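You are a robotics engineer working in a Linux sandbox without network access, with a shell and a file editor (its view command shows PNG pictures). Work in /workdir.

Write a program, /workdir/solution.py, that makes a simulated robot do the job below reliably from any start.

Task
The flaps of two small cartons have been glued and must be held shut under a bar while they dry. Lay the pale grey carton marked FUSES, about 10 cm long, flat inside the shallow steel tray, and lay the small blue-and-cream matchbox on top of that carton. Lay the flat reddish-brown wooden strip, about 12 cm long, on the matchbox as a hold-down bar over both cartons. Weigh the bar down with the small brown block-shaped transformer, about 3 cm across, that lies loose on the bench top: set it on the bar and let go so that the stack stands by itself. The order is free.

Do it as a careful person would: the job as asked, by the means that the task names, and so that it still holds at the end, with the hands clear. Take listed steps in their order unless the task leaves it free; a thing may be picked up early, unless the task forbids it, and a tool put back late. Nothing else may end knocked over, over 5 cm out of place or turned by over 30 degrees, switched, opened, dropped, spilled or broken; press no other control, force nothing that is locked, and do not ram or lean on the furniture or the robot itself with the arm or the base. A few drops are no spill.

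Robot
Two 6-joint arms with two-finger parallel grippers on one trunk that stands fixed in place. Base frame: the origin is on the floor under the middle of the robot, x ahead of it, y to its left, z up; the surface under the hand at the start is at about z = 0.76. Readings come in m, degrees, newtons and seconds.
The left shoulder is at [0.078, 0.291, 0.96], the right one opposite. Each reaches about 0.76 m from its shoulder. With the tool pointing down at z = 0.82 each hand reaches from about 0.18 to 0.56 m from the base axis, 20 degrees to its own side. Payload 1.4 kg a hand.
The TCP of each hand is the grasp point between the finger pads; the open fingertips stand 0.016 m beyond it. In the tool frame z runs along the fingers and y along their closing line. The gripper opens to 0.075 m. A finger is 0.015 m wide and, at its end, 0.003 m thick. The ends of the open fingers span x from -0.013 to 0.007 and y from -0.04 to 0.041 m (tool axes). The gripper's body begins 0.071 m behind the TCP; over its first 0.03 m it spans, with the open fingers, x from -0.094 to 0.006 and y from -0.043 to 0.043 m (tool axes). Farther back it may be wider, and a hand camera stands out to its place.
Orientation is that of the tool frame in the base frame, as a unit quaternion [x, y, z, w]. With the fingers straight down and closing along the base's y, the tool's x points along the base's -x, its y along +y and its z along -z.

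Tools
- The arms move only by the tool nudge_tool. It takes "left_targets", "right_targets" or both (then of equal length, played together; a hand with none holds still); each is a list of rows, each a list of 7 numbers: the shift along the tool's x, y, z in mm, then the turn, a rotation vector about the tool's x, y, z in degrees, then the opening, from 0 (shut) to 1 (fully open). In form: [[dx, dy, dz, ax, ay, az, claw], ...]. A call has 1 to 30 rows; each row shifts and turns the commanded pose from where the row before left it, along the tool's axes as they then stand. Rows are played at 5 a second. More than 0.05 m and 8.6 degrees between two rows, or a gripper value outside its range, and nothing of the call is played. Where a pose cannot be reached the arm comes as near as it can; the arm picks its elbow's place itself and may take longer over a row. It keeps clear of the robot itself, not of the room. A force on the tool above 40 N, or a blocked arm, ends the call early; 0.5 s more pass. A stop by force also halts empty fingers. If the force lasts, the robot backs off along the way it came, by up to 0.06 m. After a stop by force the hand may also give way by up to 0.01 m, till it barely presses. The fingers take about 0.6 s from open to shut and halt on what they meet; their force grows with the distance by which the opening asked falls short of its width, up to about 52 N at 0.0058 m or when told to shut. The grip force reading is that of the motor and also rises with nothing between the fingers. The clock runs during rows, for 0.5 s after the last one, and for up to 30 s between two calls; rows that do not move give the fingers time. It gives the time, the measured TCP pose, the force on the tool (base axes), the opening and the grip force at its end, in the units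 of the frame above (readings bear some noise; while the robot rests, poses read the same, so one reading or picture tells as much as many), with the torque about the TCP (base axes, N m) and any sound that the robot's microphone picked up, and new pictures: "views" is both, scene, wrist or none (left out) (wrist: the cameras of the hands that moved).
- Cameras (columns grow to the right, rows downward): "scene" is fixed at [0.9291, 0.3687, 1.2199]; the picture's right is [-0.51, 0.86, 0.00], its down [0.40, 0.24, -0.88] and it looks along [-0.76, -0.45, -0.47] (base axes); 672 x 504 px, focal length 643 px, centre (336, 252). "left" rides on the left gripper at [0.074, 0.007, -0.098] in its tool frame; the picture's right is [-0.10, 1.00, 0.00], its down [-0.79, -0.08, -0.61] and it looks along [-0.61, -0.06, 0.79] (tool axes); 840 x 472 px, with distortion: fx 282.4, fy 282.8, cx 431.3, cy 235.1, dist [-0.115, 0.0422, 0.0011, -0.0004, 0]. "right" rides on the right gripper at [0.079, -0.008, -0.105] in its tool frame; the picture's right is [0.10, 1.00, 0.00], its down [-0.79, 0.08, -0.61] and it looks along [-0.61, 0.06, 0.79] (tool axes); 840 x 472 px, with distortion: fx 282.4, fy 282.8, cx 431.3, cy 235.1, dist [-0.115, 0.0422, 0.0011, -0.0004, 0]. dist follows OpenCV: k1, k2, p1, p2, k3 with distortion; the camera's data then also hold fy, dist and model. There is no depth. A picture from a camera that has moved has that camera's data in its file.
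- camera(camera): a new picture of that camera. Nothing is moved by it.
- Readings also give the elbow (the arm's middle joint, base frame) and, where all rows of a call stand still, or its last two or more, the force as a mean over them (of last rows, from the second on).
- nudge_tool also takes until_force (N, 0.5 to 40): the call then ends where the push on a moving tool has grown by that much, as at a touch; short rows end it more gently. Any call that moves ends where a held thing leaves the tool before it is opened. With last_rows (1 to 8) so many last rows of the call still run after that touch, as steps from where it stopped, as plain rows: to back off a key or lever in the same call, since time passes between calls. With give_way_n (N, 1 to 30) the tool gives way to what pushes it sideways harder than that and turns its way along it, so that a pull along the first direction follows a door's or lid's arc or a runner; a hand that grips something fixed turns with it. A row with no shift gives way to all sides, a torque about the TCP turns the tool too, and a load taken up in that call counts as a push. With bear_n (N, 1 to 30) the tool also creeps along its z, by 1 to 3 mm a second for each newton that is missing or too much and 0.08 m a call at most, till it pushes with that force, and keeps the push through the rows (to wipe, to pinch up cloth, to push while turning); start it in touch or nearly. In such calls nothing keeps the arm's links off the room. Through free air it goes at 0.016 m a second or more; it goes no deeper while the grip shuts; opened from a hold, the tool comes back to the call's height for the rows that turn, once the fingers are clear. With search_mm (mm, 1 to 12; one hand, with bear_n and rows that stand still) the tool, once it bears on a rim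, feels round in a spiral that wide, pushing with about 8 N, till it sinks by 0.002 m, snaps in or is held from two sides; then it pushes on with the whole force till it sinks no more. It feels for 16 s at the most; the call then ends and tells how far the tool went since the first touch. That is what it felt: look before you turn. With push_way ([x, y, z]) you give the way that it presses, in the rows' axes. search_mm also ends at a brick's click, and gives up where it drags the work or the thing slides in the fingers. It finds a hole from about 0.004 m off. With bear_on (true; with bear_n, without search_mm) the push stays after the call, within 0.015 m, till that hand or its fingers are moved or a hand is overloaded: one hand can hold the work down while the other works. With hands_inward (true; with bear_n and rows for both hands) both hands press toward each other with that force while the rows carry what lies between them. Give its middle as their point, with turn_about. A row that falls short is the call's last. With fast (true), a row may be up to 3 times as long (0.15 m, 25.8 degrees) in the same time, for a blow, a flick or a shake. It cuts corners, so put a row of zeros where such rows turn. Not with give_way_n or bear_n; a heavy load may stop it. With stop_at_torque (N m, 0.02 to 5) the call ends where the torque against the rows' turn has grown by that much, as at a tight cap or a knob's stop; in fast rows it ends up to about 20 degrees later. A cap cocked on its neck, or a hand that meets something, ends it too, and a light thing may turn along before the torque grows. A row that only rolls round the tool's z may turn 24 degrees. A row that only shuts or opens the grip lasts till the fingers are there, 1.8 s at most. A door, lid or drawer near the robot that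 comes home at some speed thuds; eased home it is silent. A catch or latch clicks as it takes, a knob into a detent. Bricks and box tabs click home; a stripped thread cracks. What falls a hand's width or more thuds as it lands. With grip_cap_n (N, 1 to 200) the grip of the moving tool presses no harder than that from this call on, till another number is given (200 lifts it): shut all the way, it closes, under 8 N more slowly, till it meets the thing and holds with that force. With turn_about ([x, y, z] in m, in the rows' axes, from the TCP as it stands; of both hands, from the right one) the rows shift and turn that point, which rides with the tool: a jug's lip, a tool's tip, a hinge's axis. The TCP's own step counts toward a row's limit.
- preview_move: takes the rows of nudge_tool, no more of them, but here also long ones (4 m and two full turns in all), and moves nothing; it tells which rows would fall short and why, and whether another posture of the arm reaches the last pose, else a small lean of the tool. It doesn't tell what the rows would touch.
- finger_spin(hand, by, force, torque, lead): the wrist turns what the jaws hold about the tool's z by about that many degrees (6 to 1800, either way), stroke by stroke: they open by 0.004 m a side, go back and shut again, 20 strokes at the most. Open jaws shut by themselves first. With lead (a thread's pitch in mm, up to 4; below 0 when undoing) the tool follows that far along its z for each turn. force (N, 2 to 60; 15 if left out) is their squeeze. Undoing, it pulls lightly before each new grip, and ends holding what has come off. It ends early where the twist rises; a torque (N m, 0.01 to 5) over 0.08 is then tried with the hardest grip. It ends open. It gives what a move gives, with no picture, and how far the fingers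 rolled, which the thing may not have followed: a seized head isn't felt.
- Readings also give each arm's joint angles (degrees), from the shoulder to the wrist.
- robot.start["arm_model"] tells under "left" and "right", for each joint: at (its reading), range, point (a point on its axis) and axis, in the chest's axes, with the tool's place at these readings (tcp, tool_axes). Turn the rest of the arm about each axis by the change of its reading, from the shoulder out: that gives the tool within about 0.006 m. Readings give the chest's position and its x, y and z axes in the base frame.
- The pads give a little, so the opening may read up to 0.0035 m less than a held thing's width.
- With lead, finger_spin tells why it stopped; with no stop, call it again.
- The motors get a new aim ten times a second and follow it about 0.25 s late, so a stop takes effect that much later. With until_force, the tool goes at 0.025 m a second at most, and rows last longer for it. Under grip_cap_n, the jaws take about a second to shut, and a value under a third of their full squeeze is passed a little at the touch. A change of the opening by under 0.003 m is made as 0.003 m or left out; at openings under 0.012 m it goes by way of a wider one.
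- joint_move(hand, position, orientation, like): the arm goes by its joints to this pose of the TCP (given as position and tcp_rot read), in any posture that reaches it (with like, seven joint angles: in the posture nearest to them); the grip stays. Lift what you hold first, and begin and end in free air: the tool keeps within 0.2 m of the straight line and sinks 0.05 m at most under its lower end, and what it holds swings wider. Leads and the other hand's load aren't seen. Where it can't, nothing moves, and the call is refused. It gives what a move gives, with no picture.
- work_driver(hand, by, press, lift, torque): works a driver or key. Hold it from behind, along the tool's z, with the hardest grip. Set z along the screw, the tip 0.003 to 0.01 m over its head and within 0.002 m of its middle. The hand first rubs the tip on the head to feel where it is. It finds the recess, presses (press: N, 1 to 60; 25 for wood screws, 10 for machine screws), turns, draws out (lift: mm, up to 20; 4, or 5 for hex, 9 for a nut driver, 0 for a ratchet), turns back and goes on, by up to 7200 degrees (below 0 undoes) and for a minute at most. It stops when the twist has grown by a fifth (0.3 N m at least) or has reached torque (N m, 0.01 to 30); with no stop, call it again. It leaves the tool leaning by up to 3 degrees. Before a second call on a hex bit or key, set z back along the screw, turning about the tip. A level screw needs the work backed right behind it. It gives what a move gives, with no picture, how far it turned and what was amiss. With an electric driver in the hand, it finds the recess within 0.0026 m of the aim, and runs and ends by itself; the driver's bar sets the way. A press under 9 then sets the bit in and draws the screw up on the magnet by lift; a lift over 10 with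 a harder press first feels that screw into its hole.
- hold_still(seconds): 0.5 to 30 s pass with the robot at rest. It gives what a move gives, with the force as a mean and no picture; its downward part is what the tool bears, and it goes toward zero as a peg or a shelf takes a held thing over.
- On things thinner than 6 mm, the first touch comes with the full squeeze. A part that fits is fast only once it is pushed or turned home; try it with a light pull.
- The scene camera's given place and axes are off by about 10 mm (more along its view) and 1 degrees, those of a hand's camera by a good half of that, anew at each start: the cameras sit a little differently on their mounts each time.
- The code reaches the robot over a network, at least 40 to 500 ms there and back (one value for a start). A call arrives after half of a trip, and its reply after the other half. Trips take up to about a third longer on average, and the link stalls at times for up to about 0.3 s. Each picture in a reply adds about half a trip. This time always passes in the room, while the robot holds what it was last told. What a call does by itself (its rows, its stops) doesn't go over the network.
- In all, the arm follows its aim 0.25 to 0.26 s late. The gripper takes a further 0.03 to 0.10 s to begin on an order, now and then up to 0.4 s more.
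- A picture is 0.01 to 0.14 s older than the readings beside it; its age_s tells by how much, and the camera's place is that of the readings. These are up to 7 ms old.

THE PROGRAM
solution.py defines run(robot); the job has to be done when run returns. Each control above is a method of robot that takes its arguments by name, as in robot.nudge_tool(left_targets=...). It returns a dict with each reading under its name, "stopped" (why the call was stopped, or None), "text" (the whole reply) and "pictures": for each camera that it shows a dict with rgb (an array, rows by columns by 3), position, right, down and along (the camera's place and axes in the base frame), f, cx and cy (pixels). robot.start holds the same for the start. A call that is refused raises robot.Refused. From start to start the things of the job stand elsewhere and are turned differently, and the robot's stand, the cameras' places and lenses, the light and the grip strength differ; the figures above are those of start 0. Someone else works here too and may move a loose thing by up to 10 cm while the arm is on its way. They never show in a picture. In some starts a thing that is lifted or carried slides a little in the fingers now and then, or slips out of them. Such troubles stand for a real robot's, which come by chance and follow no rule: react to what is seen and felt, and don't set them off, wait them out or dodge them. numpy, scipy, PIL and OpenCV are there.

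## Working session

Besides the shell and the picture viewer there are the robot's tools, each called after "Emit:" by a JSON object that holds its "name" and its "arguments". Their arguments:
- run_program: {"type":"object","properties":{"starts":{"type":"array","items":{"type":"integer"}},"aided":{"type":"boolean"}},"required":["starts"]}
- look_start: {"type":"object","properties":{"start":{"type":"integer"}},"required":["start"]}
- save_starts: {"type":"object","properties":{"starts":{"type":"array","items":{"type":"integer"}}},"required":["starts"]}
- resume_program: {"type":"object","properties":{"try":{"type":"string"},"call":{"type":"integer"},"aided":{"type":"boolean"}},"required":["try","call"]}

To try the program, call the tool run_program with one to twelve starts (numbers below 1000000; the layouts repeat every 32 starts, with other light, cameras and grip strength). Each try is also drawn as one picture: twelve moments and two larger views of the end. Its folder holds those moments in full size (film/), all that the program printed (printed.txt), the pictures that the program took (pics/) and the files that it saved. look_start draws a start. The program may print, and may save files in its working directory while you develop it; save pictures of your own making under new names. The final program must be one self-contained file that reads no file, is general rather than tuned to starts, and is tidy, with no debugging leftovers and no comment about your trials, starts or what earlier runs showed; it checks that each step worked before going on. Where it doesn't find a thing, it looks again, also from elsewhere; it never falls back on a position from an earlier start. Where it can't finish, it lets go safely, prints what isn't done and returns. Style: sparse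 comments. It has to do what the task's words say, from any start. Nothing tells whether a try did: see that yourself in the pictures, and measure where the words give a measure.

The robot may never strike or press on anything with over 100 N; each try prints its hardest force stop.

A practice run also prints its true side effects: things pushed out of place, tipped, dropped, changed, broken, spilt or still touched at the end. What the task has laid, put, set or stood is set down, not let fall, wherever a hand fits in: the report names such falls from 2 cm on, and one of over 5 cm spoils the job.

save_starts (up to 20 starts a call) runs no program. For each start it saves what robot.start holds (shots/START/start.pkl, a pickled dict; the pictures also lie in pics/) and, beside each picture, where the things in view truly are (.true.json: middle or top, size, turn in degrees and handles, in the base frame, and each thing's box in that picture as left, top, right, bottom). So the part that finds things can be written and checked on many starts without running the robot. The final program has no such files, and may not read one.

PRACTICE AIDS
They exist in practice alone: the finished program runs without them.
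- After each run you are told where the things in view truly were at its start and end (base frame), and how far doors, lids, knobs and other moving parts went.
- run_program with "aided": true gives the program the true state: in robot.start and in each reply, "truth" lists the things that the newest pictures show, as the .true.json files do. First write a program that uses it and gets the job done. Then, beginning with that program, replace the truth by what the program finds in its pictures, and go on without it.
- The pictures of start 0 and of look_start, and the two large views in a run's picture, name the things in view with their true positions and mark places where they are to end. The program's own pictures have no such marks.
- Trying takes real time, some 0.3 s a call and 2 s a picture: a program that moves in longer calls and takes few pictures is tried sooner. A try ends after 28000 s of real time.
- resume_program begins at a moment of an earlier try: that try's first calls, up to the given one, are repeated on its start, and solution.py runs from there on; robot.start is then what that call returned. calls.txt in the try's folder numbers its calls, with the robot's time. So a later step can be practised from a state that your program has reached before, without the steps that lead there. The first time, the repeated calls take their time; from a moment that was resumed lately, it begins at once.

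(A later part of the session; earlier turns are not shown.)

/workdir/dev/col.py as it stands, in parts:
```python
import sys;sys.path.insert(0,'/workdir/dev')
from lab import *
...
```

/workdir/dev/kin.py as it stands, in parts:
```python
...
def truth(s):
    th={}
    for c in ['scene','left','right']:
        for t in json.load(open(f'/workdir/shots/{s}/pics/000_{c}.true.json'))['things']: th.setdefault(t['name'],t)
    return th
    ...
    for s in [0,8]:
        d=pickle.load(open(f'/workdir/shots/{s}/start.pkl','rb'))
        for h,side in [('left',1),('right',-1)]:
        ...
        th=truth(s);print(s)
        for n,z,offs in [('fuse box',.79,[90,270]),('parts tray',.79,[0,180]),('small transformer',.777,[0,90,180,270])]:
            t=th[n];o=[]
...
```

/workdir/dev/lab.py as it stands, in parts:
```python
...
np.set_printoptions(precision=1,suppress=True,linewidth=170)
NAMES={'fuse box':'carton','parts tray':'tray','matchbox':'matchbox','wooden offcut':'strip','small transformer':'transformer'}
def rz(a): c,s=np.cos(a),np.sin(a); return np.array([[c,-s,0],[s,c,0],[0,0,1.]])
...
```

View /workdir/out/a.png

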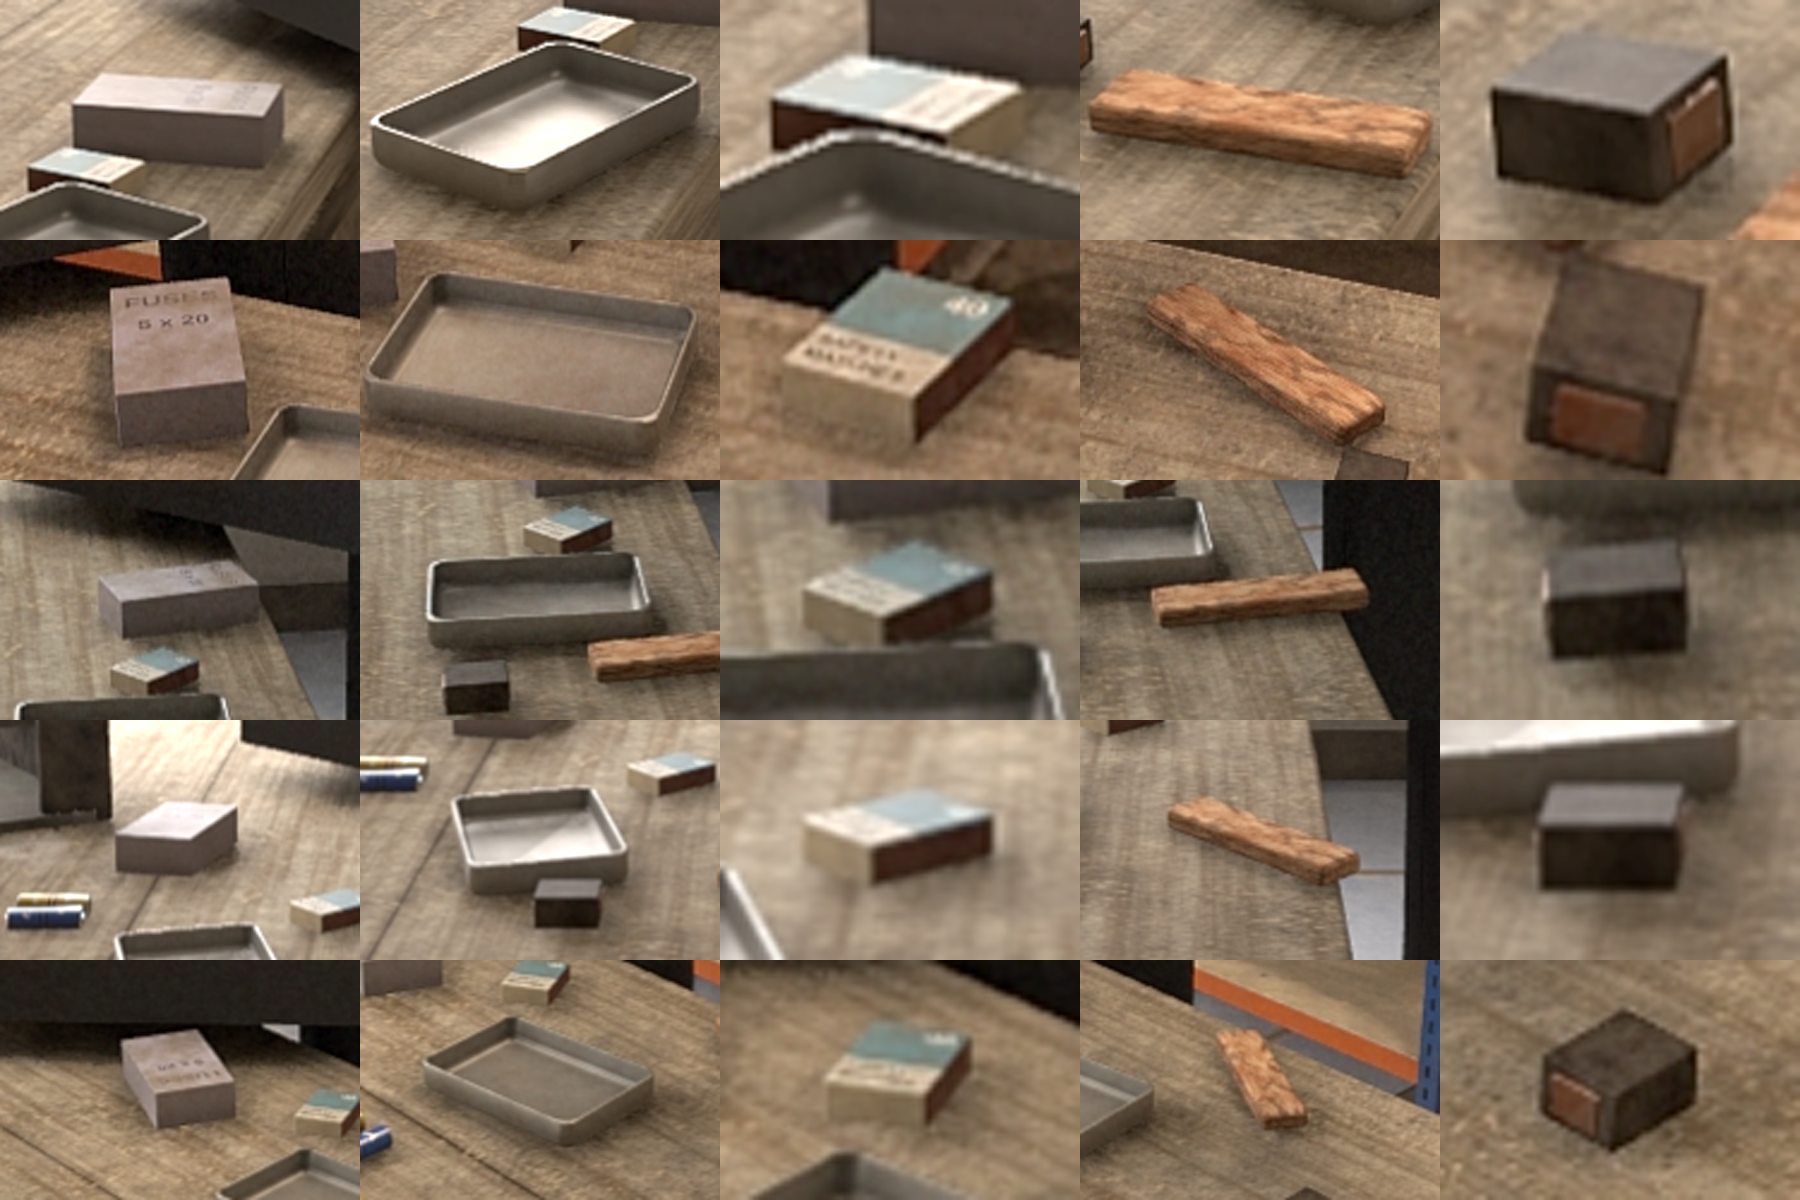

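```bash
cd /workdir; mkdir -p src; cat > src/a_geom.py <<'E'
"""Stack the fuse carton, matchbox, wooden strip and transformer in the steel tray."""
import itertools

import cv2
import numpy as np
from scipy.spatial.transform import Rotation

BENCH = 0.76
DEG = np.pi / 180


# ---------------------------------------------------------------- geometry

def turn(axis, angle):
    angle = np.asarray(angle, float)
    i, j = (axis + 1) % 3, (axis + 2) % 3
    m = np.zeros(angle.shape + (3, 3))
    m[..., axis, axis] = 1
    m[..., i, i] = m[..., j, j] = np.cos(angle)
    m[..., j, i] = np.sin(angle)
    m[..., i, j] = -np.sin(angle)
    return m


def pose(rot=np.eye(3), pos=np.zeros(3)):
    rot, pos = np.asarray(rot, float), np.asarray(pos, float)
    m = np.zeros(np.broadcast_shapes(rot.shape[:-2], pos.shape[:-1]) + (4, 4))
    m[..., :3, :3], m[..., :3, 3], m[..., 3, 3] = rot, pos, 1
    return m


def inverse(m):
    rot = np.swapaxes(m[..., :3, :3], -1, -2)
    return pose(rot, -(rot @ m[..., :3, 3:])[..., 0])


def carry(m, points):
    return points @ np.swapaxes(m[..., :3, :3], -1, -2) + m[..., None, :3, 3]


def shifted(m, by):
    return pose(m[..., :3, :3], m[..., :3, 3] + by)


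def raised(m, height):
    return shifted(m, np.multiply.outer(height, [0, 0, 1.0]))


def stepped(m, step):
    """Pose m after a shift and a turn (rotation vector) in its own axes."""
    return m @ pose(Rotation.from_rotvec(step[3:]).as_matrix(), step[:3])


def step_between(a, b):
    m = inverse(a) @ b
    return np.r_[m[:3, 3], Rotation.from_matrix(m[:3, :3]).as_rotvec()]


def unit(v):
    return v / (np.linalg.norm(v, axis=-1, keepdims=True) + 1e-12)


def wrap(angle, period=2 * np.pi):
    return (angle + period / 2) % period - period / 2


def heading(m):
    return np.arctan2(m[..., 1, 0], m[..., 0, 0])


def box_distance(points, where, size):
    q = np.abs((points - where[:3, 3]) @ where[:3, :3]) - np.asarray(size) / 2
    return np.linalg.norm(np.maximum(q, 0), axis=-1) + np.minimum(q.max(-1), 0)


# ---------------------------------------------------------------- arm and hand

DOWN = np.diag([-1.0, 1.0, -1.0])
UPPER, FORE, FORE_BEND = 0.264, np.hypot(0.245, 0.06), np.arctan2(0.06, 0.245)
SHOULDER_OUT, WRIST_LINK = 0.02, 0.074
WRIST_TO_TCP = np.array([0.044, 0.0, 0.1663])
JOINT_LOW = np.array([-140, -88, 2, -88, -88, -118]) * DEG
JOINT_HIGH = np.array([140, 118, 175, 88, 88, 118]) * DEG
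FULL_GAP = 0.075


def tool_axes(yaw, lean):
    """Fingers down, closing across `yaw`, leaning along it."""
    return turn(2, yaw) @ turn(1, -np.asarray(lean)) @ DOWN


def solve_joints(base, tcp):
    """Joint angles for TCP poses, and how far the elbow is from being stretched."""
    w = tcp[..., :3, 3] - tcp[..., :3, :3] @ WRIST_TO_TCP - base
    swing = np.arctan2(w[..., 1], w[..., 0])
    rot = turn(2, -swing) @ tcp[..., :3, :3]
    pitch = np.arctan2(-rot[..., 2, 2], rot[..., 0, 2])
    side = np.arcsin(np.clip(rot[..., 1, 2], -1, 1))
    u = np.hypot(w[..., 0], w[..., 1]) - SHOULDER_OUT - WRIST_LINK * np.cos(pitch)
    v = w[..., 2] + WRIST_LINK * np.sin(pitch)
    bend = np.arccos(np.clip((u * u + v * v - UPPER ** 2 - FORE ** 2) / (2 * UPPER * FORE), -1, 1))
    lift = np.pi / 2 - np.arctan2(v, u) - np.arctan2(FORE * np.sin(bend), UPPER + FORE * np.cos(bend))
    elbow = bend + FORE_BEND
    rest = np.swapaxes(turn(1, pitch - np.pi / 2) @ turn(0, side) @ DOWN, -1, -2) @ rot
    q = np.stack([swing, lift, elbow, wrap(pitch - lift - elbow + np.pi / 2), side, heading(rest)], -1)
    return q, UPPER + FORE - np.hypot(u, v)


def arm_shape(base, q):
    """TCP poses for joint angles, and the elbow, forearm end and wrist points."""
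    swing, lift, elbow, flex, side, roll = np.moveaxis(q, -1, 0)
    plane = turn(2, swing)

    def link(length, from_upright):
        return length * (plane @ turn(1, from_upright))[..., 2]

    a = base + SHOULDER_OUT * plane[..., 0] + link(UPPER, lift)
    b = a + link(FORE, lift + elbow - FORE_BEND)
    c = b + link(WRIST_LINK, lift + elbow + flex)
    rot = plane @ turn(1, lift + elbow + flex - np.pi) @ turn(0, side) @ DOWN @ turn(2, roll)
    return pose(rot, c + rot @ WRIST_TO_TCP), np.stack([a, b, c], -2)
E
cat > dev/t_kin.py <<'E'
import sys;sys.path.insert(0,'/workdir/src')
from a_geom import *
import re
np.set_printoptions(precision=2,suppress=True,linewidth=160)
base=np.array([.06,-.3,.96])
q=np.random.uniform([-1,-.3,.5,-1,-1,-2],[1,1,2,1,1,2],(5,6));T,_=arm_shape(base,q);print(abs(solve_joints(base,T)[0]-q).max(1))
for l in open('/workdir/runs/002_start0/printed.txt'):
    m=re.match(r'(.*) t [\d.]+ cmd \[(.*?)\] err \[(.*?)\] \[(.*?)\]',l)
    if m and m[1] not in('until',) and m[1][0]!='g':
        c,e,w=[np.array(m[i].split(),float) for i in(2,3,4)]
        A=pose(DOWN,c/1e3);B=pose(Rotation.from_rotvec(w*DEG).as_matrix()@DOWN,(c+e)/1e3)
        qa,qb=solve_joints(base,A)[0],solve_joints(base,B)[0]
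        print(f'{m[1]:12s}',qa/DEG,(qb-qa)/DEG)
E
python3 dev/t_kin.py | head -48
```

```text
[0. 0. 0. 0. 0.]
zero         [33.87 20.66 87.64 71.71  0.   33.87] [-0.01 -0.01  0.02 -0.    0.   -0.01]
zero         [33.87 20.66 87.64 71.71  0.   33.87] [-0.01 -0.01  0.02 -0.    0.   -0.01]
move         [38.13 39.72 73.8  66.48  0.   38.13] [-0.29 -0.81  0.43  0.48  0.2  -0.39]
zero         [38.13 39.72 73.8  66.48  0.   38.13] [-0.32 -0.85  0.46  0.42  0.28 -0.42]
zero         [38.13 39.72 73.8  66.48  0.   38.13] [-0.32 -0.83  0.43  0.43  0.28 -0.42]
(2, 0, 0)    [37.97 40.11 73.14 66.75  0.   37.97] [-0.19 -0.84  0.69  0.11  0.22 -0.19]
(2, 0, 0)    [37.81 40.51 72.48 67.02  0.   37.81] [-0.04 -1.03  0.93 -0.17  0.18 -0.13]
(2, 0, 0)    [37.65 40.91 71.8  67.29  0.   37.65] [ 0.05 -0.74  0.53 -0.25  0.27  0.05]
(2, 0, 0)    [37.49 41.31 71.12 67.57  0.   37.49] [ 0.12 -0.78  0.65 -0.41  0.21  0.12]
(-2, 0, 0)   [37.65 40.91 71.8  67.29  0.   37.65] [ 0.01 -0.37 -0.06 -0.11  0.21  0.01]
(-2, 0, 0)   [37.81 40.51 72.48 67.02  0.   37.81] [ 0.    0.04 -0.5   0.2   0.18 -0.1 ]
(-2, 0, 0)   [37.97 40.11 73.14 66.75  0.   37.97] [-0.12  0.4  -0.55  0.33  0.26 -0.22]
(-2, 0, 0)   [38.13 39.72 73.8  66.48  0.   38.13] [-0.04  0.7  -0.41  0.44  0.2  -0.14]
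(-2, 0, 0)   [38.29 39.34 74.44 66.22  0.   38.29] [-0.09  0.99 -0.59  0.42  0.26 -0.2 ]
(0, 2, 0)    [38.5  39.64 73.93 66.43  0.   38.5 ] [-0.22  0.69 -0.15  0.28  0.26 -0.33]
(0, 2, 0)    [38.7  39.95 73.42 66.64  0.   38.7 ] [-0.2   0.44  0.29  0.09  0.26 -0.3 ]
(0, 2, 0)    [38.9  40.26 72.89 66.85  0.   38.9 ] [-0.26 -0.02  0.52 -0.27  0.19 -0.26]
(0, 2, 0)    [39.11 40.58 72.36 67.06  0.   39.11] [-0.14 -0.14  0.43 -0.12  0.27 -0.24]
(0, -2, 0)   [38.9  40.26 72.89 66.85  0.   38.9 ] [-0.02  0.13 -0.32  0.14  0.22 -0.02]
(0, -2, 0)   [38.7  39.95 73.42 66.64  0.   38.7 ] [ 0.08  0.4  -0.75  0.3   0.22  0.18]
(0, -2, 0)   [38.5  39.64 73.93 66.43  0.   38.5 ] [ 0.12  0.67 -0.15  0.21  0.2   0.12]
(0, -2, 0)   [38.29 39.34 74.44 66.22  0.   38.29] [ 0.22  0.89 -0.47  0.31  0.2   0.22]
(0, -2, 0)   [38.08 39.03 74.95 66.02  0.   38.08] [ 0.24  0.85 -0.22  0.18  0.26  0.24]
(0, 0, 2)    [38.08 38.95 74.63 66.42  0.   38.08] [ 0.15  0.89 -0.   -0.07  0.26  0.15]
(0, 0, 2)    [38.08 38.86 74.31 66.83  0.   38.08] [ 0.18  0.88  0.33 -0.12  0.23  0.17]
(0, 0, 2)    [38.08 38.78 73.98 67.23  0.   38.08] [ 0.16  0.86  0.57 -0.34  0.23  0.16]
(0, 0, 2)    [38.08 38.71 73.65 67.64  0.   38.08] [ 0.16  0.84  0.57 -0.32  0.23  0.16]
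(0, 0, 2)    [38.08 38.63 73.31 68.05  0.   38.08] [ 0.13  0.87  0.47 -0.24  0.23  0.23]
(0, 0, 2)    [38.08 38.56 72.97 68.46  0.   38.08] [ 0.12  0.89  0.44 -0.31  0.16  0.22]
(0, 0, -2)   [38.08 38.63 73.31 68.05  0.   38.08] [ 0.1   0.7   0.22 -0.11  0.26  0.19]
(0, 0, -2)   [38.08 38.71 73.65 67.64  0.   38.08] [ 0.14  0.74 -0.26  0.25  0.2   0.24]
(0, 0, -2)   [38.08 38.78 73.98 67.23  0.   38.08] [ 0.14  0.65 -0.24  0.18  0.21  0.24]
(0, 0, -2)   [38.08 38.86 74.31 66.83  0.   38.08] [ 0.15  0.58 -0.3   0.24  0.15  0.24]
(0, 0, -2)   [38.08 38.95 74.63 66.42  0.   38.08] [ 0.11  0.53 -0.6   0.52  0.23  0.21]
(0, 0, -2)   [38.08 39.03 74.95 66.02  0.   38.08] [ 0.18  0.39 -0.52  0.37  0.19  0.28]
(0, 0, -2)   [38.08 39.12 75.26 65.61  0.   38.08] [ 0.13  0.43 -0.49  0.51  0.23  0.23]
(0, 0, -2)   [38.08 39.22 75.57 65.21  0.   38.08] [ 0.13  0.2  -0.39  0.29  0.2   0.23]
down         [38.13 45.4  82.97 51.63  0.   38.13] [ 0.23 -0.94  0.12  0.05  0.16  0.33]
press        [38.13 45.7  83.19 51.12  0.   38.13] [ 0.22 -0.89 -0.02  0.06  0.1   0.22]
press        [38.13 45.99 83.4  50.61  0.   38.13] [ 0.18 -0.75 -0.27  0.26  0.16  0.18]
press        [38.13 46.3  83.6  50.11  0.   38.13] [ 0.19 -0.84 -0.01  0.09  0.16  0.19]
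press        [38.13 46.6  83.79 49.61  0.   38.13] [ 0.22 -0.79 -0.22  0.17  0.1   0.22]
press        [38.13 46.92 83.97 49.11  0.   38.13] [ 0.19 -0.82 -0.23  0.29  0.16  0.2 ]
press        [38.13 47.24 84.15 48.62  0.   38.13] [ 0.15 -0.87  0.1   0.01  0.16  0.15]
press        [38.13 47.56 84.31 48.13  0.   38.13] [ 0.18 -0.83 -0.19  0.32  0.08  0.18]
press        [38.13 47.89 84.47 47.64  0.   38.13] [ 0.14 -0.53 -0.4   0.39  0.21  0.14]
press        [38.13 48.22 84.62 47.16  0.   38.13] [ 0.16 -0.71 -0.22  0.39  0.21  0.16]
```

```bash
cd /workdir; cat > src/b_arm.py <<'E'
# Finger outline in the tool frame: z, front x, back x, inner y and outer y beyond the half gap.
FINGER = np.array([
    [16.0, 2.0, -6.0, 0.0, 3.0],
    [0.0, 5.0, -14.0, 0.0, 8.0],
    [-30.0, 9.0, -35.0, 1.0, 22.0],
    [-55.0, 12.0, -65.0, 2.0, 34.0],
    [-71.0, 12.0, -94.0, 2.0, 34.0]]) / 1000
PAD = np.array([-0.003, 0.0, 0.009])
FRICTION = np.array([0.17, 0.75, 0.45, 0.3, 0.2, 0.2]) * DEG
PARKED = np.array([15, -20, 75, 45, 0, 0]) * DEG
TUCKED = np.array([0, -30, 105, 85, 0, 0]) * DEG
GRIP_FORCE = 25


def finger_points(gap, levels):
    """Corners of both fingers at the given tool z: finger, level, corner, xyz."""
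    front, back, inner, outer = (np.interp(-levels, -FINGER[:, 0], FINGER[:, i]) for i in range(1, 5))
    x = np.stack([front, front, back, back], -1)
    y = np.stack([inner, outer, outer, inner], -1) + gap / 2
    z = np.repeat(levels[:, None], 4, 1)
    return np.stack([np.stack([x, sign * y, z], -1) for sign in (-1, 1)])


def hand_balls(gap):
    """The hand as points with radii, in the tool frame."""
    fingers = finger_points(gap, np.array([16, 8, 0, -10, -20, -32, -44, -56, -71]) / 1000).reshape(-1, 3)
    body = [[x, y, -0.086, 0.018] for x in (-0.008, -0.08) for y in (-0.03, 0.0, 0.03)]
    body += [[-0.044, 0, -0.13, 0.034], [0.04, 0, -0.115, 0.012], [0.085, 0, -0.112, 0.021]]
    return np.vstack([np.c_[fingers, np.zeros(len(fingers))], body])


class Arm:
    """One arm, with the pose it was last told and the pose it reads."""

    def __init__(self, rig, name):
        self.rig, self.name = rig, name
        self.side = 1 if name == "left" else -1
        self.base = np.array([0.06, 0.3 * self.side, 0.96])
        self.told = self.read
        self.claw = min(1.0, self.gap / FULL_GAP)
        self.parked = False

    @property
    def read(self):
        state = self.rig.state
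        return pose(Rotation.from_quat(state[self.name + "_tcp_rot"]).as_matrix(), state[self.name + "_position"])

    @property
    def gap(self):
        return self.rig.state[self.name + "_finger_gap"]

    def joints(self, tcp):
        return solve_joints(self.base, tcp)[0]

    def tcp(self, q):
        return arm_shape(self.base, q)[0]

    def margins(self, tcp):
        q, slack = solve_joints(self.base, tcp)
        return slack, np.minimum(q - JOINT_LOW, JOINT_HIGH - q).min(-1)

    def within_reach(self, tcp, slack=0.005):
        """The same poses, drawn toward the shoulder where they lie too far out."""
        for _ in range(6):
            short = np.maximum(slack - solve_joints(self.base, tcp)[1], 0)
            tcp = shifted(tcp, unit((self.base - tcp[..., :3, 3]) * [1, 1, 0]) * short[..., None])
        return tcp

    def line(self, start, end, step=0.024, angle=6.5 * DEG):
        """Poses from start to end, evenly spaced in the joints."""
        q0, q1 = self.joints(start), self.joints(end)
        for n in range(1, 120):
            path = self.tcp(q0 + np.linspace(0, 1, n + 1)[:, None] * (q1 - q0))
            moves = inverse(path[:-1]) @ path[1:]
            if (np.linalg.norm(moves[:, :3, 3], axis=1).max() <= step
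                    and Rotation.from_matrix(moves[:, :3, :3]).magnitude().max() <= angle):
                break
        return list(path[1:])

    def play(self, path, **options):
        """Send the poses as rows; returns why the arm stopped early, if it did."""
        for first in range(0, len(path), 30):
            rows = []
            for target in path[first:first + 30]:
                step = step_between(self.told, target)
                rows.append([*map(float, step[:3] * 1000), *map(float, step[3:] / DEG), float(self.claw)])
                self.told = target
            reply = self.rig.call("nudge_tool", **{self.name + "_targets": rows}, **options)
            if reply["stopped"]:
                self.told = self.read
                return reply["stopped"]
        return None

    def lead(self, start, target):
        """The command that brings the soft joints from start to rest at target."""
        here, goal = self.joints(start), self.joints(target)
        way = np.clip((goal - here) / (0.08 * DEG), -1, 1)
        return self.tcp(np.clip(goal + way * FRICTION, JOINT_LOW, JOINT_HIGH))

    def go(self, *stations, step=0.024):
        """Move through the stations and come to rest at the last."""
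        self.parked = False
        path, last = [], self.told
        for station in (*stations[:-1], self.lead((self.read, *stations)[-2], stations[-1])):
            path += self.line(last, station, step)
            last = station
        return self.play(path + [last])

    def creep(self, target):
        """A short move that keeps whatever lead a joint already needs in its direction."""
        here, goal, told = self.joints(self.read), self.joints(target), self.joints(self.told)
        way, lead = np.sign(goal - here), told - here
        wanted = way * np.clip(way * lead, FRICTION, 3 * FRICTION)
        share = np.clip(np.abs(goal - here) / (0.08 * DEG), 0, 1)
        q = goal + share * wanted + (1 - share) * np.clip(lead, -FRICTION, FRICTION)
        last = self.tcp(np.clip(q, JOINT_LOW, JOINT_HIGH))
        return self.play(self.line(self.told, last, 0.008) + [last])

    def settle(self, target, tolerance=0.0012):
        for _ in range(4):
            if np.linalg.norm(target[:3, 3] - self.read[:3, 3]) < tolerance:
                break
            if self.creep(target):
                break

    def relax(self):
        """Drop the lead, so that the arm stays put and presses on nothing."""
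        return self.play(self.line(self.told, self.read, 0.008))

    def set_gap(self, gap, rows=1, **options):
        self.claw = float(np.clip(gap / FULL_GAP, 0, 1))
        return self.play([self.told] * rows, **options)

    def park(self):
        """Fold the arm up high, out of the other arm's way and the cameras' view."""
        if self.parked:
            return
        q = self.joints(self.read)
        inward = PARKED * [-self.side, 1, 1, 1, 1, 1]
        stations = []
        if self.read[2, 3] < 0.94:
            stations.append(self.within_reach(raised(self.read, 0.94 - self.read[2, 3])))
        if -self.side * q[0] < PARKED[0]:
            stations.append(self.tcp(np.r_[q[0], TUCKED[1:]]))
        self.go(*stations, self.tcp(np.r_[q[0], inward[1:]]), self.tcp(inward), step=0.04)
        self.parked = True


class Rig:
    """The robot with its newest readings."""

    def __init__(self, robot):
        self.robot = robot
        self.state = dict(robot.start)
        self.arms = [Arm(self, "left"), Arm(self, "right")]

    def call(self, control, **arguments):
        reply = getattr(self.robot, control)(**arguments)
        self.state.update(reply)
        return reply

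    def picture(self, camera):
        return self.call("camera", camera=camera)["pictures"][camera]
E
cat > src/d_plan.py <<'E'
# ---------------------------------------------------------------- planning

SIZES = {"tray": (0.13, 0.09, 0.02), "carton": (0.105, 0.06, 0.03), "matchbox": (0.05, 0.036, 0.014),
         "strip": (0.12, 0.03, 0.012), "transformer": (0.036, 0.026, 0.018)}
STACK = ["tray", "carton", "matchbox", "strip", "transformer"]
TRAY_WALL, TRAY_FLOOR = 0.003, 0.002
SHOULDER_PLATE = (pose(pos=[0.0, 0.0, 0.828]), (0.325, 0.88, 0.07))
TALL_SIDE = (pose(turn(2, -12 * DEG), [0.47, -0.62, 0.93]), (0.5, 0.5, 0.34))
CLUTTER_TOP = BENCH + 0.025
TIP_CLEARANCE, GRIP_DEPTH, JAW_ROOM = 0.003, 0.018, 0.011
HOVER = 0.012


def solids(name, where):
    """A thing as boxes."""
    x, y, z = SIZES[name]
    if name != "tray":
        return [(where, (x, y, z))]
    parts = [([0, 0, (TRAY_FLOOR - z) / 2], (x, y, TRAY_FLOOR))]
    for sign in (-1, 1):
        parts += [([sign * (x - TRAY_WALL) / 2, 0, 0], (TRAY_WALL, y, z)),
                  ([0, sign * (y - TRAY_WALL) / 2, 0], (x, TRAY_WALL, z))]
    return [(where @ pose(pos=offset), size) for offset, size in parts]


def box_points(size, spacing=0.015):
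    axes = [np.linspace(-s / 2, s / 2, max(2, int(s / spacing) + 1)) for s in size]
    return np.stack(np.meshgrid(*axes, indexing="ij"), -1).reshape(-1, 3)


def clearances(arm, tcp, balls, boxes, floor=BENCH):
    """Per TCP pose: the room left to the boxes, to the floor and to the tall things at the side."""
    links = arm_shape(arm.base, arm.joints(tcp))[1]
    links = np.concatenate([links, (links[:, :1] + links[:, 1:2]) / 2], 1)
    points = np.concatenate([carry(tcp, balls[:, :3]), links], 1)
    radii = np.r_[balls[:, 3], 0.05, 0.05, 0.06, 0.04]
    room = np.min([(box_distance(points, *box) - radii).min(-1) for box in [SHOULDER_PLATE, *boxes]], 0)
    return room, (points[..., 2] - radii).min(-1) - floor, (box_distance(points, *TALL_SIDE) - radii).min(-1)


def pose_cost(arm, tcp, gap, boxes, rise):
    """How awkward it is to work at these poses and to rise straight up from them."""
    slack, limit = np.minimum(arm.margins(tcp), arm.margins(raised(tcp, rise)))
    cost = 3 * np.exp(-np.maximum(slack, 0) / 0.012) + 3 * np.exp(-np.maximum(limit, 0) / (6 * DEG))
    cost[(slack < 0.003) | (limit < 2 * DEG)] = np.inf
    good = np.isfinite(cost)
    if good.any():
        balls = hand_balls(gap)
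        room, _, side = clearances(arm, tcp[good], balls, boxes)
        body = clearances(arm, tcp[good], balls[balls[:, 2] < -0.04], boxes)
        body = np.minimum(body[0], body[1])
        extra = 4 * np.exp(-room / 0.003) + 6 * np.exp(-body / 0.008) + (np.maximum(0.03 - side, 0) / 0.025) ** 2
        cost[good] += np.where((room < 0) | (body < 0.002), np.inf, extra)
    return cost


def upright(where, size):
    """The same box with its axes renamed so that z points most nearly up."""
    k = np.abs(where[2, :3]).argmax()
    order = [(k + 1) % 3, (k + 2) % 3, k]
    rot = where[:3, :3][:, order]
    if rot[2, 2] < 0:
        rot = rot * [1, -1, -1]
    return pose(rot, where[:3, 3]), np.array(size)[order]


def grasp_pose(where, size, yaw, lean):
    """TCP poses that put the pads on the middle of a box, the tips just clear of what it lies on."""
    rot = tool_axes(yaw, lean)
    tips = finger_points(0.0, np.array([FINGER[0, 0]])).reshape(-1, 3)
    lowest = (rot[..., 2, :] @ tips.T).min(-1)
    pos = where[:3, 3] - rot @ PAD
    pos[..., 2] = where[2, 3] + max(TIP_CLEARANCE - size[2] / 2, size[2] / 2 - GRIP_DEPTH) - lowest
    return pose(rot, pos)


def seat(name, support):
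    """Where a thing belongs on the one below it."""
    below = STACK[STACK.index(name) - 1]
    top = TRAY_FLOOR - SIZES[below][2] / 2 if below == "tray" else SIZES[below][2] / 2
    return pose(turn(2, heading(support)), support[:3, 3] + [0, 0, top + SIZES[name][2] / 2])


def twists(name):
    """The turns against its seat that a thing may be given, with their costs."""
    if name == "carton":
        angles = np.array([0, -4, 4, 180, 176, 184]) * DEG
        return angles, np.abs(wrap(angles, np.pi)) / (2 * DEG)
    angles = np.arange(0, 360, 15) * DEG
    off, square = np.abs(wrap(angles, np.pi)), np.abs(wrap(angles, np.pi / 2))
    weight = {"matchbox": 1.5, "strip": 4.0, "transformer": 0.6}[name]
    return angles, weight * (np.sqrt(off) + (0 if name == "strip" else np.sqrt(square)))


def grasps(arms, name, where, boxes):
    """Every way to take a thing from above, as dicts with a cost."""
    frame, size = upright(where, SIZES[name])
    leans = np.arange(-45, 51, 5) * DEG
    found = []
    for arm, quarter in itertools.product(arms, range(4)):
        width = size[1 - quarter % 2]
        if width > FULL_GAP - 0.01:
            continue
        tcp = grasp_pose(frame, size, np.full(len(leans), heading(frame) + quarter * np.pi / 2), leans)
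        gaps = [min(FULL_GAP, width + 2 * room) for room in (JAW_ROOM, 0.007, 0.004)]
        costs = np.array([pose_cost(arm, tcp, gap, boxes, 0.015) + 1.2 * i for i, gap in enumerate(gaps)])
        for i, lean in enumerate(leans):
            cost = costs[:, i].min() + (lean / (25 * DEG)) ** 2 + 15 * width
            if np.isfinite(cost):
                found.append(dict(arm=arm, tcp=tcp[i], lean=lean, width=width, gap=gaps[costs[:, i].argmin()],
                                  holds=inverse(tcp[i]) @ where, cost=cost))
    return found


def set_downs(arm, name, holds, width, spot, boxes, turns):
    """The cheapest pose for a held thing at a spot, and its cost."""
    angles, costs = turns
    goals = spot @ pose(turn(2, angles))
    rise = 0.03 if name == "carton" else 0.015
    costs = costs + pose_cost(arm, goals @ inverse(holds), width + 0.006, boxes, rise)
    return goals[costs.argmin()], costs.min()


def best_transfer(options, name, spot, boxes, turns):
    """The grasp that is cheapest together with setting the thing down at the spot."""
    best, lowest = None, np.inf
    for option in sorted(options, key=lambda o: o["cost"]):
        if option["cost"] >= lowest:
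            break
        goal, cost = set_downs(option["arm"], name, option["holds"], option["width"], spot, boxes, turns)
        if option["cost"] + cost < lowest:
            lowest = option["cost"] + cost
            best = dict(option, goal=goal, total=lowest)
    return best


def route(arm, goal, balls, boxes):
    """Stations of the lowest way to the goal that clears the bench and what lies on it."""
    start = arm.read
    best, lowest = [goal], np.inf
    heights = (0, 0.015, 0.03, 0.05, 0.08, 0.13)
    for first, second in sorted(itertools.product(heights, heights), key=sum):
        a, b = arm.within_reach(raised(start, first)), arm.within_reach(raised(goal, second))
        qa, qb = arm.joints(a), arm.joints(b)
        path = arm.tcp(qa + np.linspace(0, 1, 24)[:, None] * (qb - qa))
        room, above, side = clearances(arm, path, balls, boxes, CLUTTER_TOP)
        lack = max(0.016 - min(room.min(), above.min()), 0) + 0.2 * max(min(side[0], side[-1], 0.03) - side.min(), 0)
        limit = min(arm.margins(a)[1], arm.margins(b)[1])
        cost = first + second + 30 * lack + (1.0 if limit < 0 and first + second else 0)
        if cost < lowest:
            best, lowest = [a] * bool(first) + [b] * bool(second) + [goal], cost
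        if cost == first + second:
            break
    return best
E
cat > dev/aided_main.py <<'E'
import pickle
np.set_printoptions(precision=1,suppress=True,linewidth=160)
TN={'fuse box':'carton','parts tray':'tray','matchbox':'matchbox','wooden offcut':'strip','small transformer':'transformer'}
def run(robot):
    rig=Rig(robot);W={};LOG=[]
    def upd():
        for t in rig.state['truth']:
            if t['name'] in TN:
                n=TN[t['name']]
                W[n]=pose(turn(2,(t['yaw']+(0 if n in('tray','strip') else 90))*DEG),t['centre'])
    def look(arm,tag,scene=False,held=None):
        for c in [arm.name]+['scene']*scene:
            p=dict(rig.picture(c));upd()
            p['rgb']=cv2.imencode('.png',p['rgb'])[1]
            LOG.append(dict(cam=c,tag=tag,arm=arm.name,pic=p,read=arm.read,told=arm.told,gap=arm.gap,truth=rig.state['truth'],held=held,W=dict(W),
                 state={k:v for k,v in rig.state.items() if k not in('pictures','truth','arm_model')}))
    def boxes(skip): return [b for n in W if n!=skip for b in solids(n,W[n])]
    def rep(tag,arm,t): print('  ',tag,'err',(arm.read[:3,3]-t[:3,3])*1e3,step_between(t,arm.read)[3:]/DEG,'gap',arm.gap,rig.state['stopped'])
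    def lower(arm,target,beyond):
        z=arm.read[2,3];end=target[2,3]-beyond;st=0
        while z>end+.0005:
            z=max(end,z-(.008 if z>target[2,3]+.014 else .003))
            z0=arm.read[2,3];t=raised(target,z-target[2,3]);s=arm.creep(t);rep('low',arm,t)
            if s or arm.read[2,3]-z>.004: return
    upd();L,R=rig.arms
    try:
        R.park();L.go(pose(tool_axes(-45*DEG,5*DEG),[.335,.025,1.0]),step=.04);look(L,'survey',True)
        for name in STACK[1:]:
            below=STACK[STACK.index(name)-1]
            for attempt in range(3):
                pl=best_transfer(grasps(rig.arms,name,W[name],boxes(name)),name,seat(name,W[below]),boxes(name),twists(name))
                if pl is None: print(name,'no plan');return
                arm=pl['arm'];print(name,arm.name,'lean',pl['lean']/DEG,'yaw',heading(pl['tcp'])/DEG,'gap',pl['gap'],'cost',pl['cost'],pl['total'])
                (L if arm is R else R).park()
                h=SIZES[name][2];arm.claw=pl['gap']/FULL_GAP;dep=min(h,GRIP_DEPTH)
                t=arm.within_reach(raised(pl['tcp'],dep+.05));arm.go(*route(arm,t,hand_balls(pl['gap']),boxes(None)));rep('hover',arm,t);look(arm,name+' hover',True)
                if np.linalg.norm((pl['tcp']@pl['holds'])[:3,3]-W[name][:3,3])>.004: print('MOVED');continue
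                t=arm.within_reach(raised(pl['tcp'],dep+.01));arm.go(t);rep('low',arm,t);arm.settle(t);rep('low',arm,t);look(arm,name+' low')
                if np.linalg.norm((pl['tcp']@pl['holds'])[:3,3]-W[name][:3,3])>.004: print('MOVED');continue
                lower(arm,pl['tcp'],0);look(arm,name+' around')
                arm.set_gap(0,grip_cap_n=GRIP_FORCE);rep('shut',arm,pl['tcp']);print(rig.state[arm.name+'_finger_force']);look(arm,name+' shut',held=name)
                t=arm.within_reach(raised(pl['tcp'],.04));arm.go(t);rep('lift',arm,t);look(arm,name+' lifted',True,held=name)
                holds=inverse(arm.read)@W[name];holds[:3,:3]=pl['holds'][:3,:3];print('holds',holds[:3,3]*1e3,pl['holds'][:3,3]*1e3)
                lost=lambda: arm.gap<pl['width']-.008
                if not lost():
                    balls=np.vstack([hand_balls(arm.gap),np.c_[carry(holds,box_points(SIZES[name])),np.zeros(len(box_points(SIZES[name])))]])
                    g=pl['goal']@inverse(holds);rise=.028 if name=='carton' else .01
                    t=arm.within_reach(raised(g,rise+.02));arm.go(*route(arm,t,balls,boxes(name)));rep('over',arm,t);look(arm,name+' over',True,held=name)
                if lost(): print('LOST',rig.state['text']);arm.set_gap(FULL_GAP);arm.go(arm.within_reach(raised(arm.read,.05)));look(arm,name+' lost',True);continue
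                goal,_=set_downs(arm,name,holds,pl['width'],seat(name,W[below]),boxes(name),twists(name))
                holds[:3,3]=(inverse(arm.read)@W[name])[:3,3];g=goal@inverse(holds)
                t=raised(g,rise);arm.go(t);arm.settle(t);rep('near',arm,t);look(arm,name+' near',held=name)
                lower(arm,g,.015);look(arm,name+' down',held=name)
                arm.relax();rep('relax',arm,g);arm.set_gap(min(FULL_GAP,pl['width']+.014));rep('open',arm,g);look(arm,name+' open')
                t=arm.read;arm.go(raised(t,.022),arm.within_reach(raised(t,.06)));look(arm,name+' left',True)
                print('placed',(W[name][:3,3]-goal[:3,3])*1e3,wrap(heading(W[name])-heading(goal),np.pi)/DEG)
                break
        arm.park();look(arm,'end',True)
    finally:
        pickle.dump(LOG,open('log.pkl','wb'))
E
cat src/a_geom.py <(echo; echo) src/b_arm.py <(echo;echo) src/d_plan.py <(echo;echo) dev/aided_main.py > solution.py
cat > dev/t_plan.py <<'E'
import sys,time;sys.path.insert(0,'/workdir');sys.path.insert(0,'/workdir/dev')
from solution import *
from kin import truth
import pickle
TN={'fuse box':'carton','parts tray':'tray','matchbox':'matchbox','wooden offcut':'strip','small transformer':'transformer'}
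class Rb: pass
for s in range(20):
    rb=Rb();rb.start=pickle.load(open(f'/workdir/shots/{s}/start.pkl','rb'));rig=Rig(rb);W={}
    for t in truth(s).values():
        if t['name'] in TN:
            n=TN[t['name']];W[n]=pose(turn(2,(t['yaw']+(0 if n in('tray','strip') else 90))*DEG),t['centre'])
    o=f'{s:2d}';t0=time.time()
    for name in STACK[1:]:
        bx=[b for n in W if n!=name for b in solids(n,W[n])];sp=seat(name,W[STACK[STACK.index(name)-1]])
        pl=best_transfer(grasps(rig.arms,name,W[name],bx),name,sp,bx,twists(name))
        if pl is None: o+=f' | {name[:4]} NONE';W[name]=sp;continue
        o+=f" | {name[:4]} {pl['arm'].name[0]} l{pl['lean']/DEG:3.0f} w{pl['width']*1e3:.0f} g{pl['gap']*1e3:.0f} tw{wrap(heading(pl['goal'])-heading(sp),np.pi)/DEG:3.0f} c{pl['cost']:.1f}/{pl['total']:4.1f}"
        W[name]=pl['goal']
    print(o,f'{time.time()-t0:.1f}s')
E
python3 dev/t_plan.py
```

```text
 0 | cart r l 15 w60 g75 tw  0 c1.3/ 2.8 | matc l l-15 w36 g58 tw  0 c2.6/ 4.7 | stri l l -5 w30 g52 tw -0 c0.5/ 3.1 | tran l l 20 w26 g48 tw-90 c1.2/ 3.4 0.3s
 1 | cart r l 35 w60 g75 tw  0 c3.8/ 5.7 | matc r l 35 w36 g58 tw  0 c2.6/ 4.7 | stri r l 35 w30 g52 tw  0 c2.5/ 4.8 | tran l l 40 w26 g48 tw  0 c3.3/ 4.9 0.2s
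 2 | cart l l  0 w60 g75 tw  0 c1.0/ 2.1 | matc l l  5 w50 g72 tw  0 c0.9/ 2.4 | stri l l 10 w30 g52 tw  0 c0.7/ 2.2 | tran l l 25 w26 g48 tw  0 c1.9/ 3.3 0.3s
 3 | cart r l  0 w60 g75 tw  0 c1.2/ 2.6 | matc r l  5 w36 g58 tw  0 c0.6/ 2.3 | stri l l 15 w30 g52 tw  0 c0.8/ 2.4 | tran l l 20 w26 g48 tw  0 c1.1/ 2.5 0.3s
 4 | cart r l 20 w60 g75 tw -0 c1.6/ 3.1 | matc r l 25 w36 g58 tw  0 c2.0/ 3.6 | stri r l 20 w30 g52 tw  0 c1.2/ 3.0 | tran l l 35 w26 g48 tw  0 c2.4/ 4.1 0.2s
 5 | cart r l -5 w60 g75 tw -0 c1.1/ 2.3 | matc r l  0 w36 g58 tw  0 c0.6/ 2.1 | stri l l  0 w30 g52 tw  0 c0.6/ 2.8 | tran l l 25 w26 g48 tw  0 c1.5/ 3.6 0.2s
 6 | cart l l  5 w60 g75 tw  0 c1.2/ 3.5 | matc l l 15 w36 g58 tw  0 c0.9/ 2.4 | stri l l 15 w30 g52 tw -0 c1.0/ 2.5 | tran l l 25 w26 g48 tw  0 c2.0/ 3.4 0.2s
 7 | cart r l  0 w60 g75 tw  0 c0.9/ 2.1 | matc r l  5 w36 g58 tw  0 c0.7/ 2.3 | stri l l 20 w30 g52 tw  0 c1.1/ 2.7 | tran l l 25 w26 g48 tw  0 c1.9/ 3.3 0.3s
 8 | cart r l 40 w60 g75 tw -0 c3.7/ 5.2 | matc r l 40 w36 g58 tw  0 c3.3/ 5.0 | stri r l 40 w30 g52 tw  0 c3.4/ 5.2 | tran l l 35 w26 g48 tw-75 c2.6/ 5.4 0.2s
 9 | cart r l -5 w60 g75 tw  0 c0.9/ 2.6 | matc r l-15 w36 g58 tw  0 c1.1/ 3.0 | stri r l  0 w30 g52 tw  0 c0.7/ 3.4 | tran l l 35 w26 g48 tw 15 c2.4/ 4.8 0.3s
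10 | cart r l 30 w60 g75 tw  0 c2.5/ 4.4 | matc r l 30 w36 g58 tw  0 c2.0/ 4.2 | stri r l 35 w30 g52 tw  0 c2.6/ 4.3 | tran l l 40 w26 g48 tw  0 c3.3/ 4.9 0.2s
11 | cart r l 30 w60 g75 tw  0 c4.1/ 5.6 | matc l l 25 w50 g72 tw  0 c1.8/ 3.6 | stri l l-25 w30 g52 tw-30 c1.5/ 7.4 | tran l l 30 w26 g48 tw-90 c2.3/ 4.7 0.2s
12 | cart r l  5 w60 g75 tw  0 c1.2/ 2.5 | matc r l 10 w36 g58 tw -0 c0.7/ 2.2 | stri r l 15 w30 g52 tw  0 c1.1/ 2.6 | tran l l 30 w26 g48 tw-90 c1.9/ 4.3 0.3s
13 | cart r l-30 w60 g75 tw  0 c2.5/ 6.3 | matc r l-25 w50 g72 tw 45 c1.9/ 7.6 | stri r l 30 w30 g52 tw  0 c1.9/ 3.5 | tran r l 40 w36 g58 tw 90 c4.8/ 6.0 0.1s
14 | cart l l 35 w60 g75 tw  0 c3.1/ 4.8 | matc l l 25 w50 g72 tw  0 c3.0/ 4.8 | stri l l-20 w30 g52 tw  0 c1.1/ 4.6 | tran l l 30 w26 g48 tw-90 c1.9/ 4.3 0.2s
15 | cart l l 20 w60 g75 tw -0 c1.6/ 2.8 | matc l l 15 w36 g58 tw  0 c0.9/ 2.6 | stri l l 15 w30 g52 tw  0 c0.8/ 2.6 | tran l l 20 w26 g48 tw  0 c1.1/ 2.6 0.3s
16 | cart l l 35 w60 g75 tw  0 c3.0/ 4.7 | matc r l 15 w36 g58 tw  0 c0.9/ 2.7 | stri r l 20 w30 g52 tw  0 c1.1/ 2.7 | tran l l 35 w26 g48 tw  0 c2.4/ 4.6 0.2s
17 | cart l l -5 w60 g75 tw  0 c1.4/ 2.6 | matc r l  0 w50 g72 tw  0 c0.8/ 2.4 | stri l l  0 w30 g52 tw -0 c0.5/ 2.2 | tran l l 15 w26 g48 tw  0 c1.1/ 2.9 0.2s
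18 | cart r l  5 w60 g75 tw  0 c5.2/ 6.4 | matc r l  5 w36 g58 tw  0 c0.6/ 2.2 | stri r l 25 w30 g52 tw -0 c1.6/ 3.1 | tran l l 40 w26 g48 tw-90 c3.3/ 5.7 0.2s
19 | cart r l 35 w60 g75 tw  0 c2.9/ 4.4 | matc r l 35 w36 g58 tw  0 c2.5/ 4.3 | stri r l 40 w30 g52 tw  0 c4.5/ 6.0 | tran l l 40 w26 g48 tw-90 c4.3/ 6.7 0.1s
```

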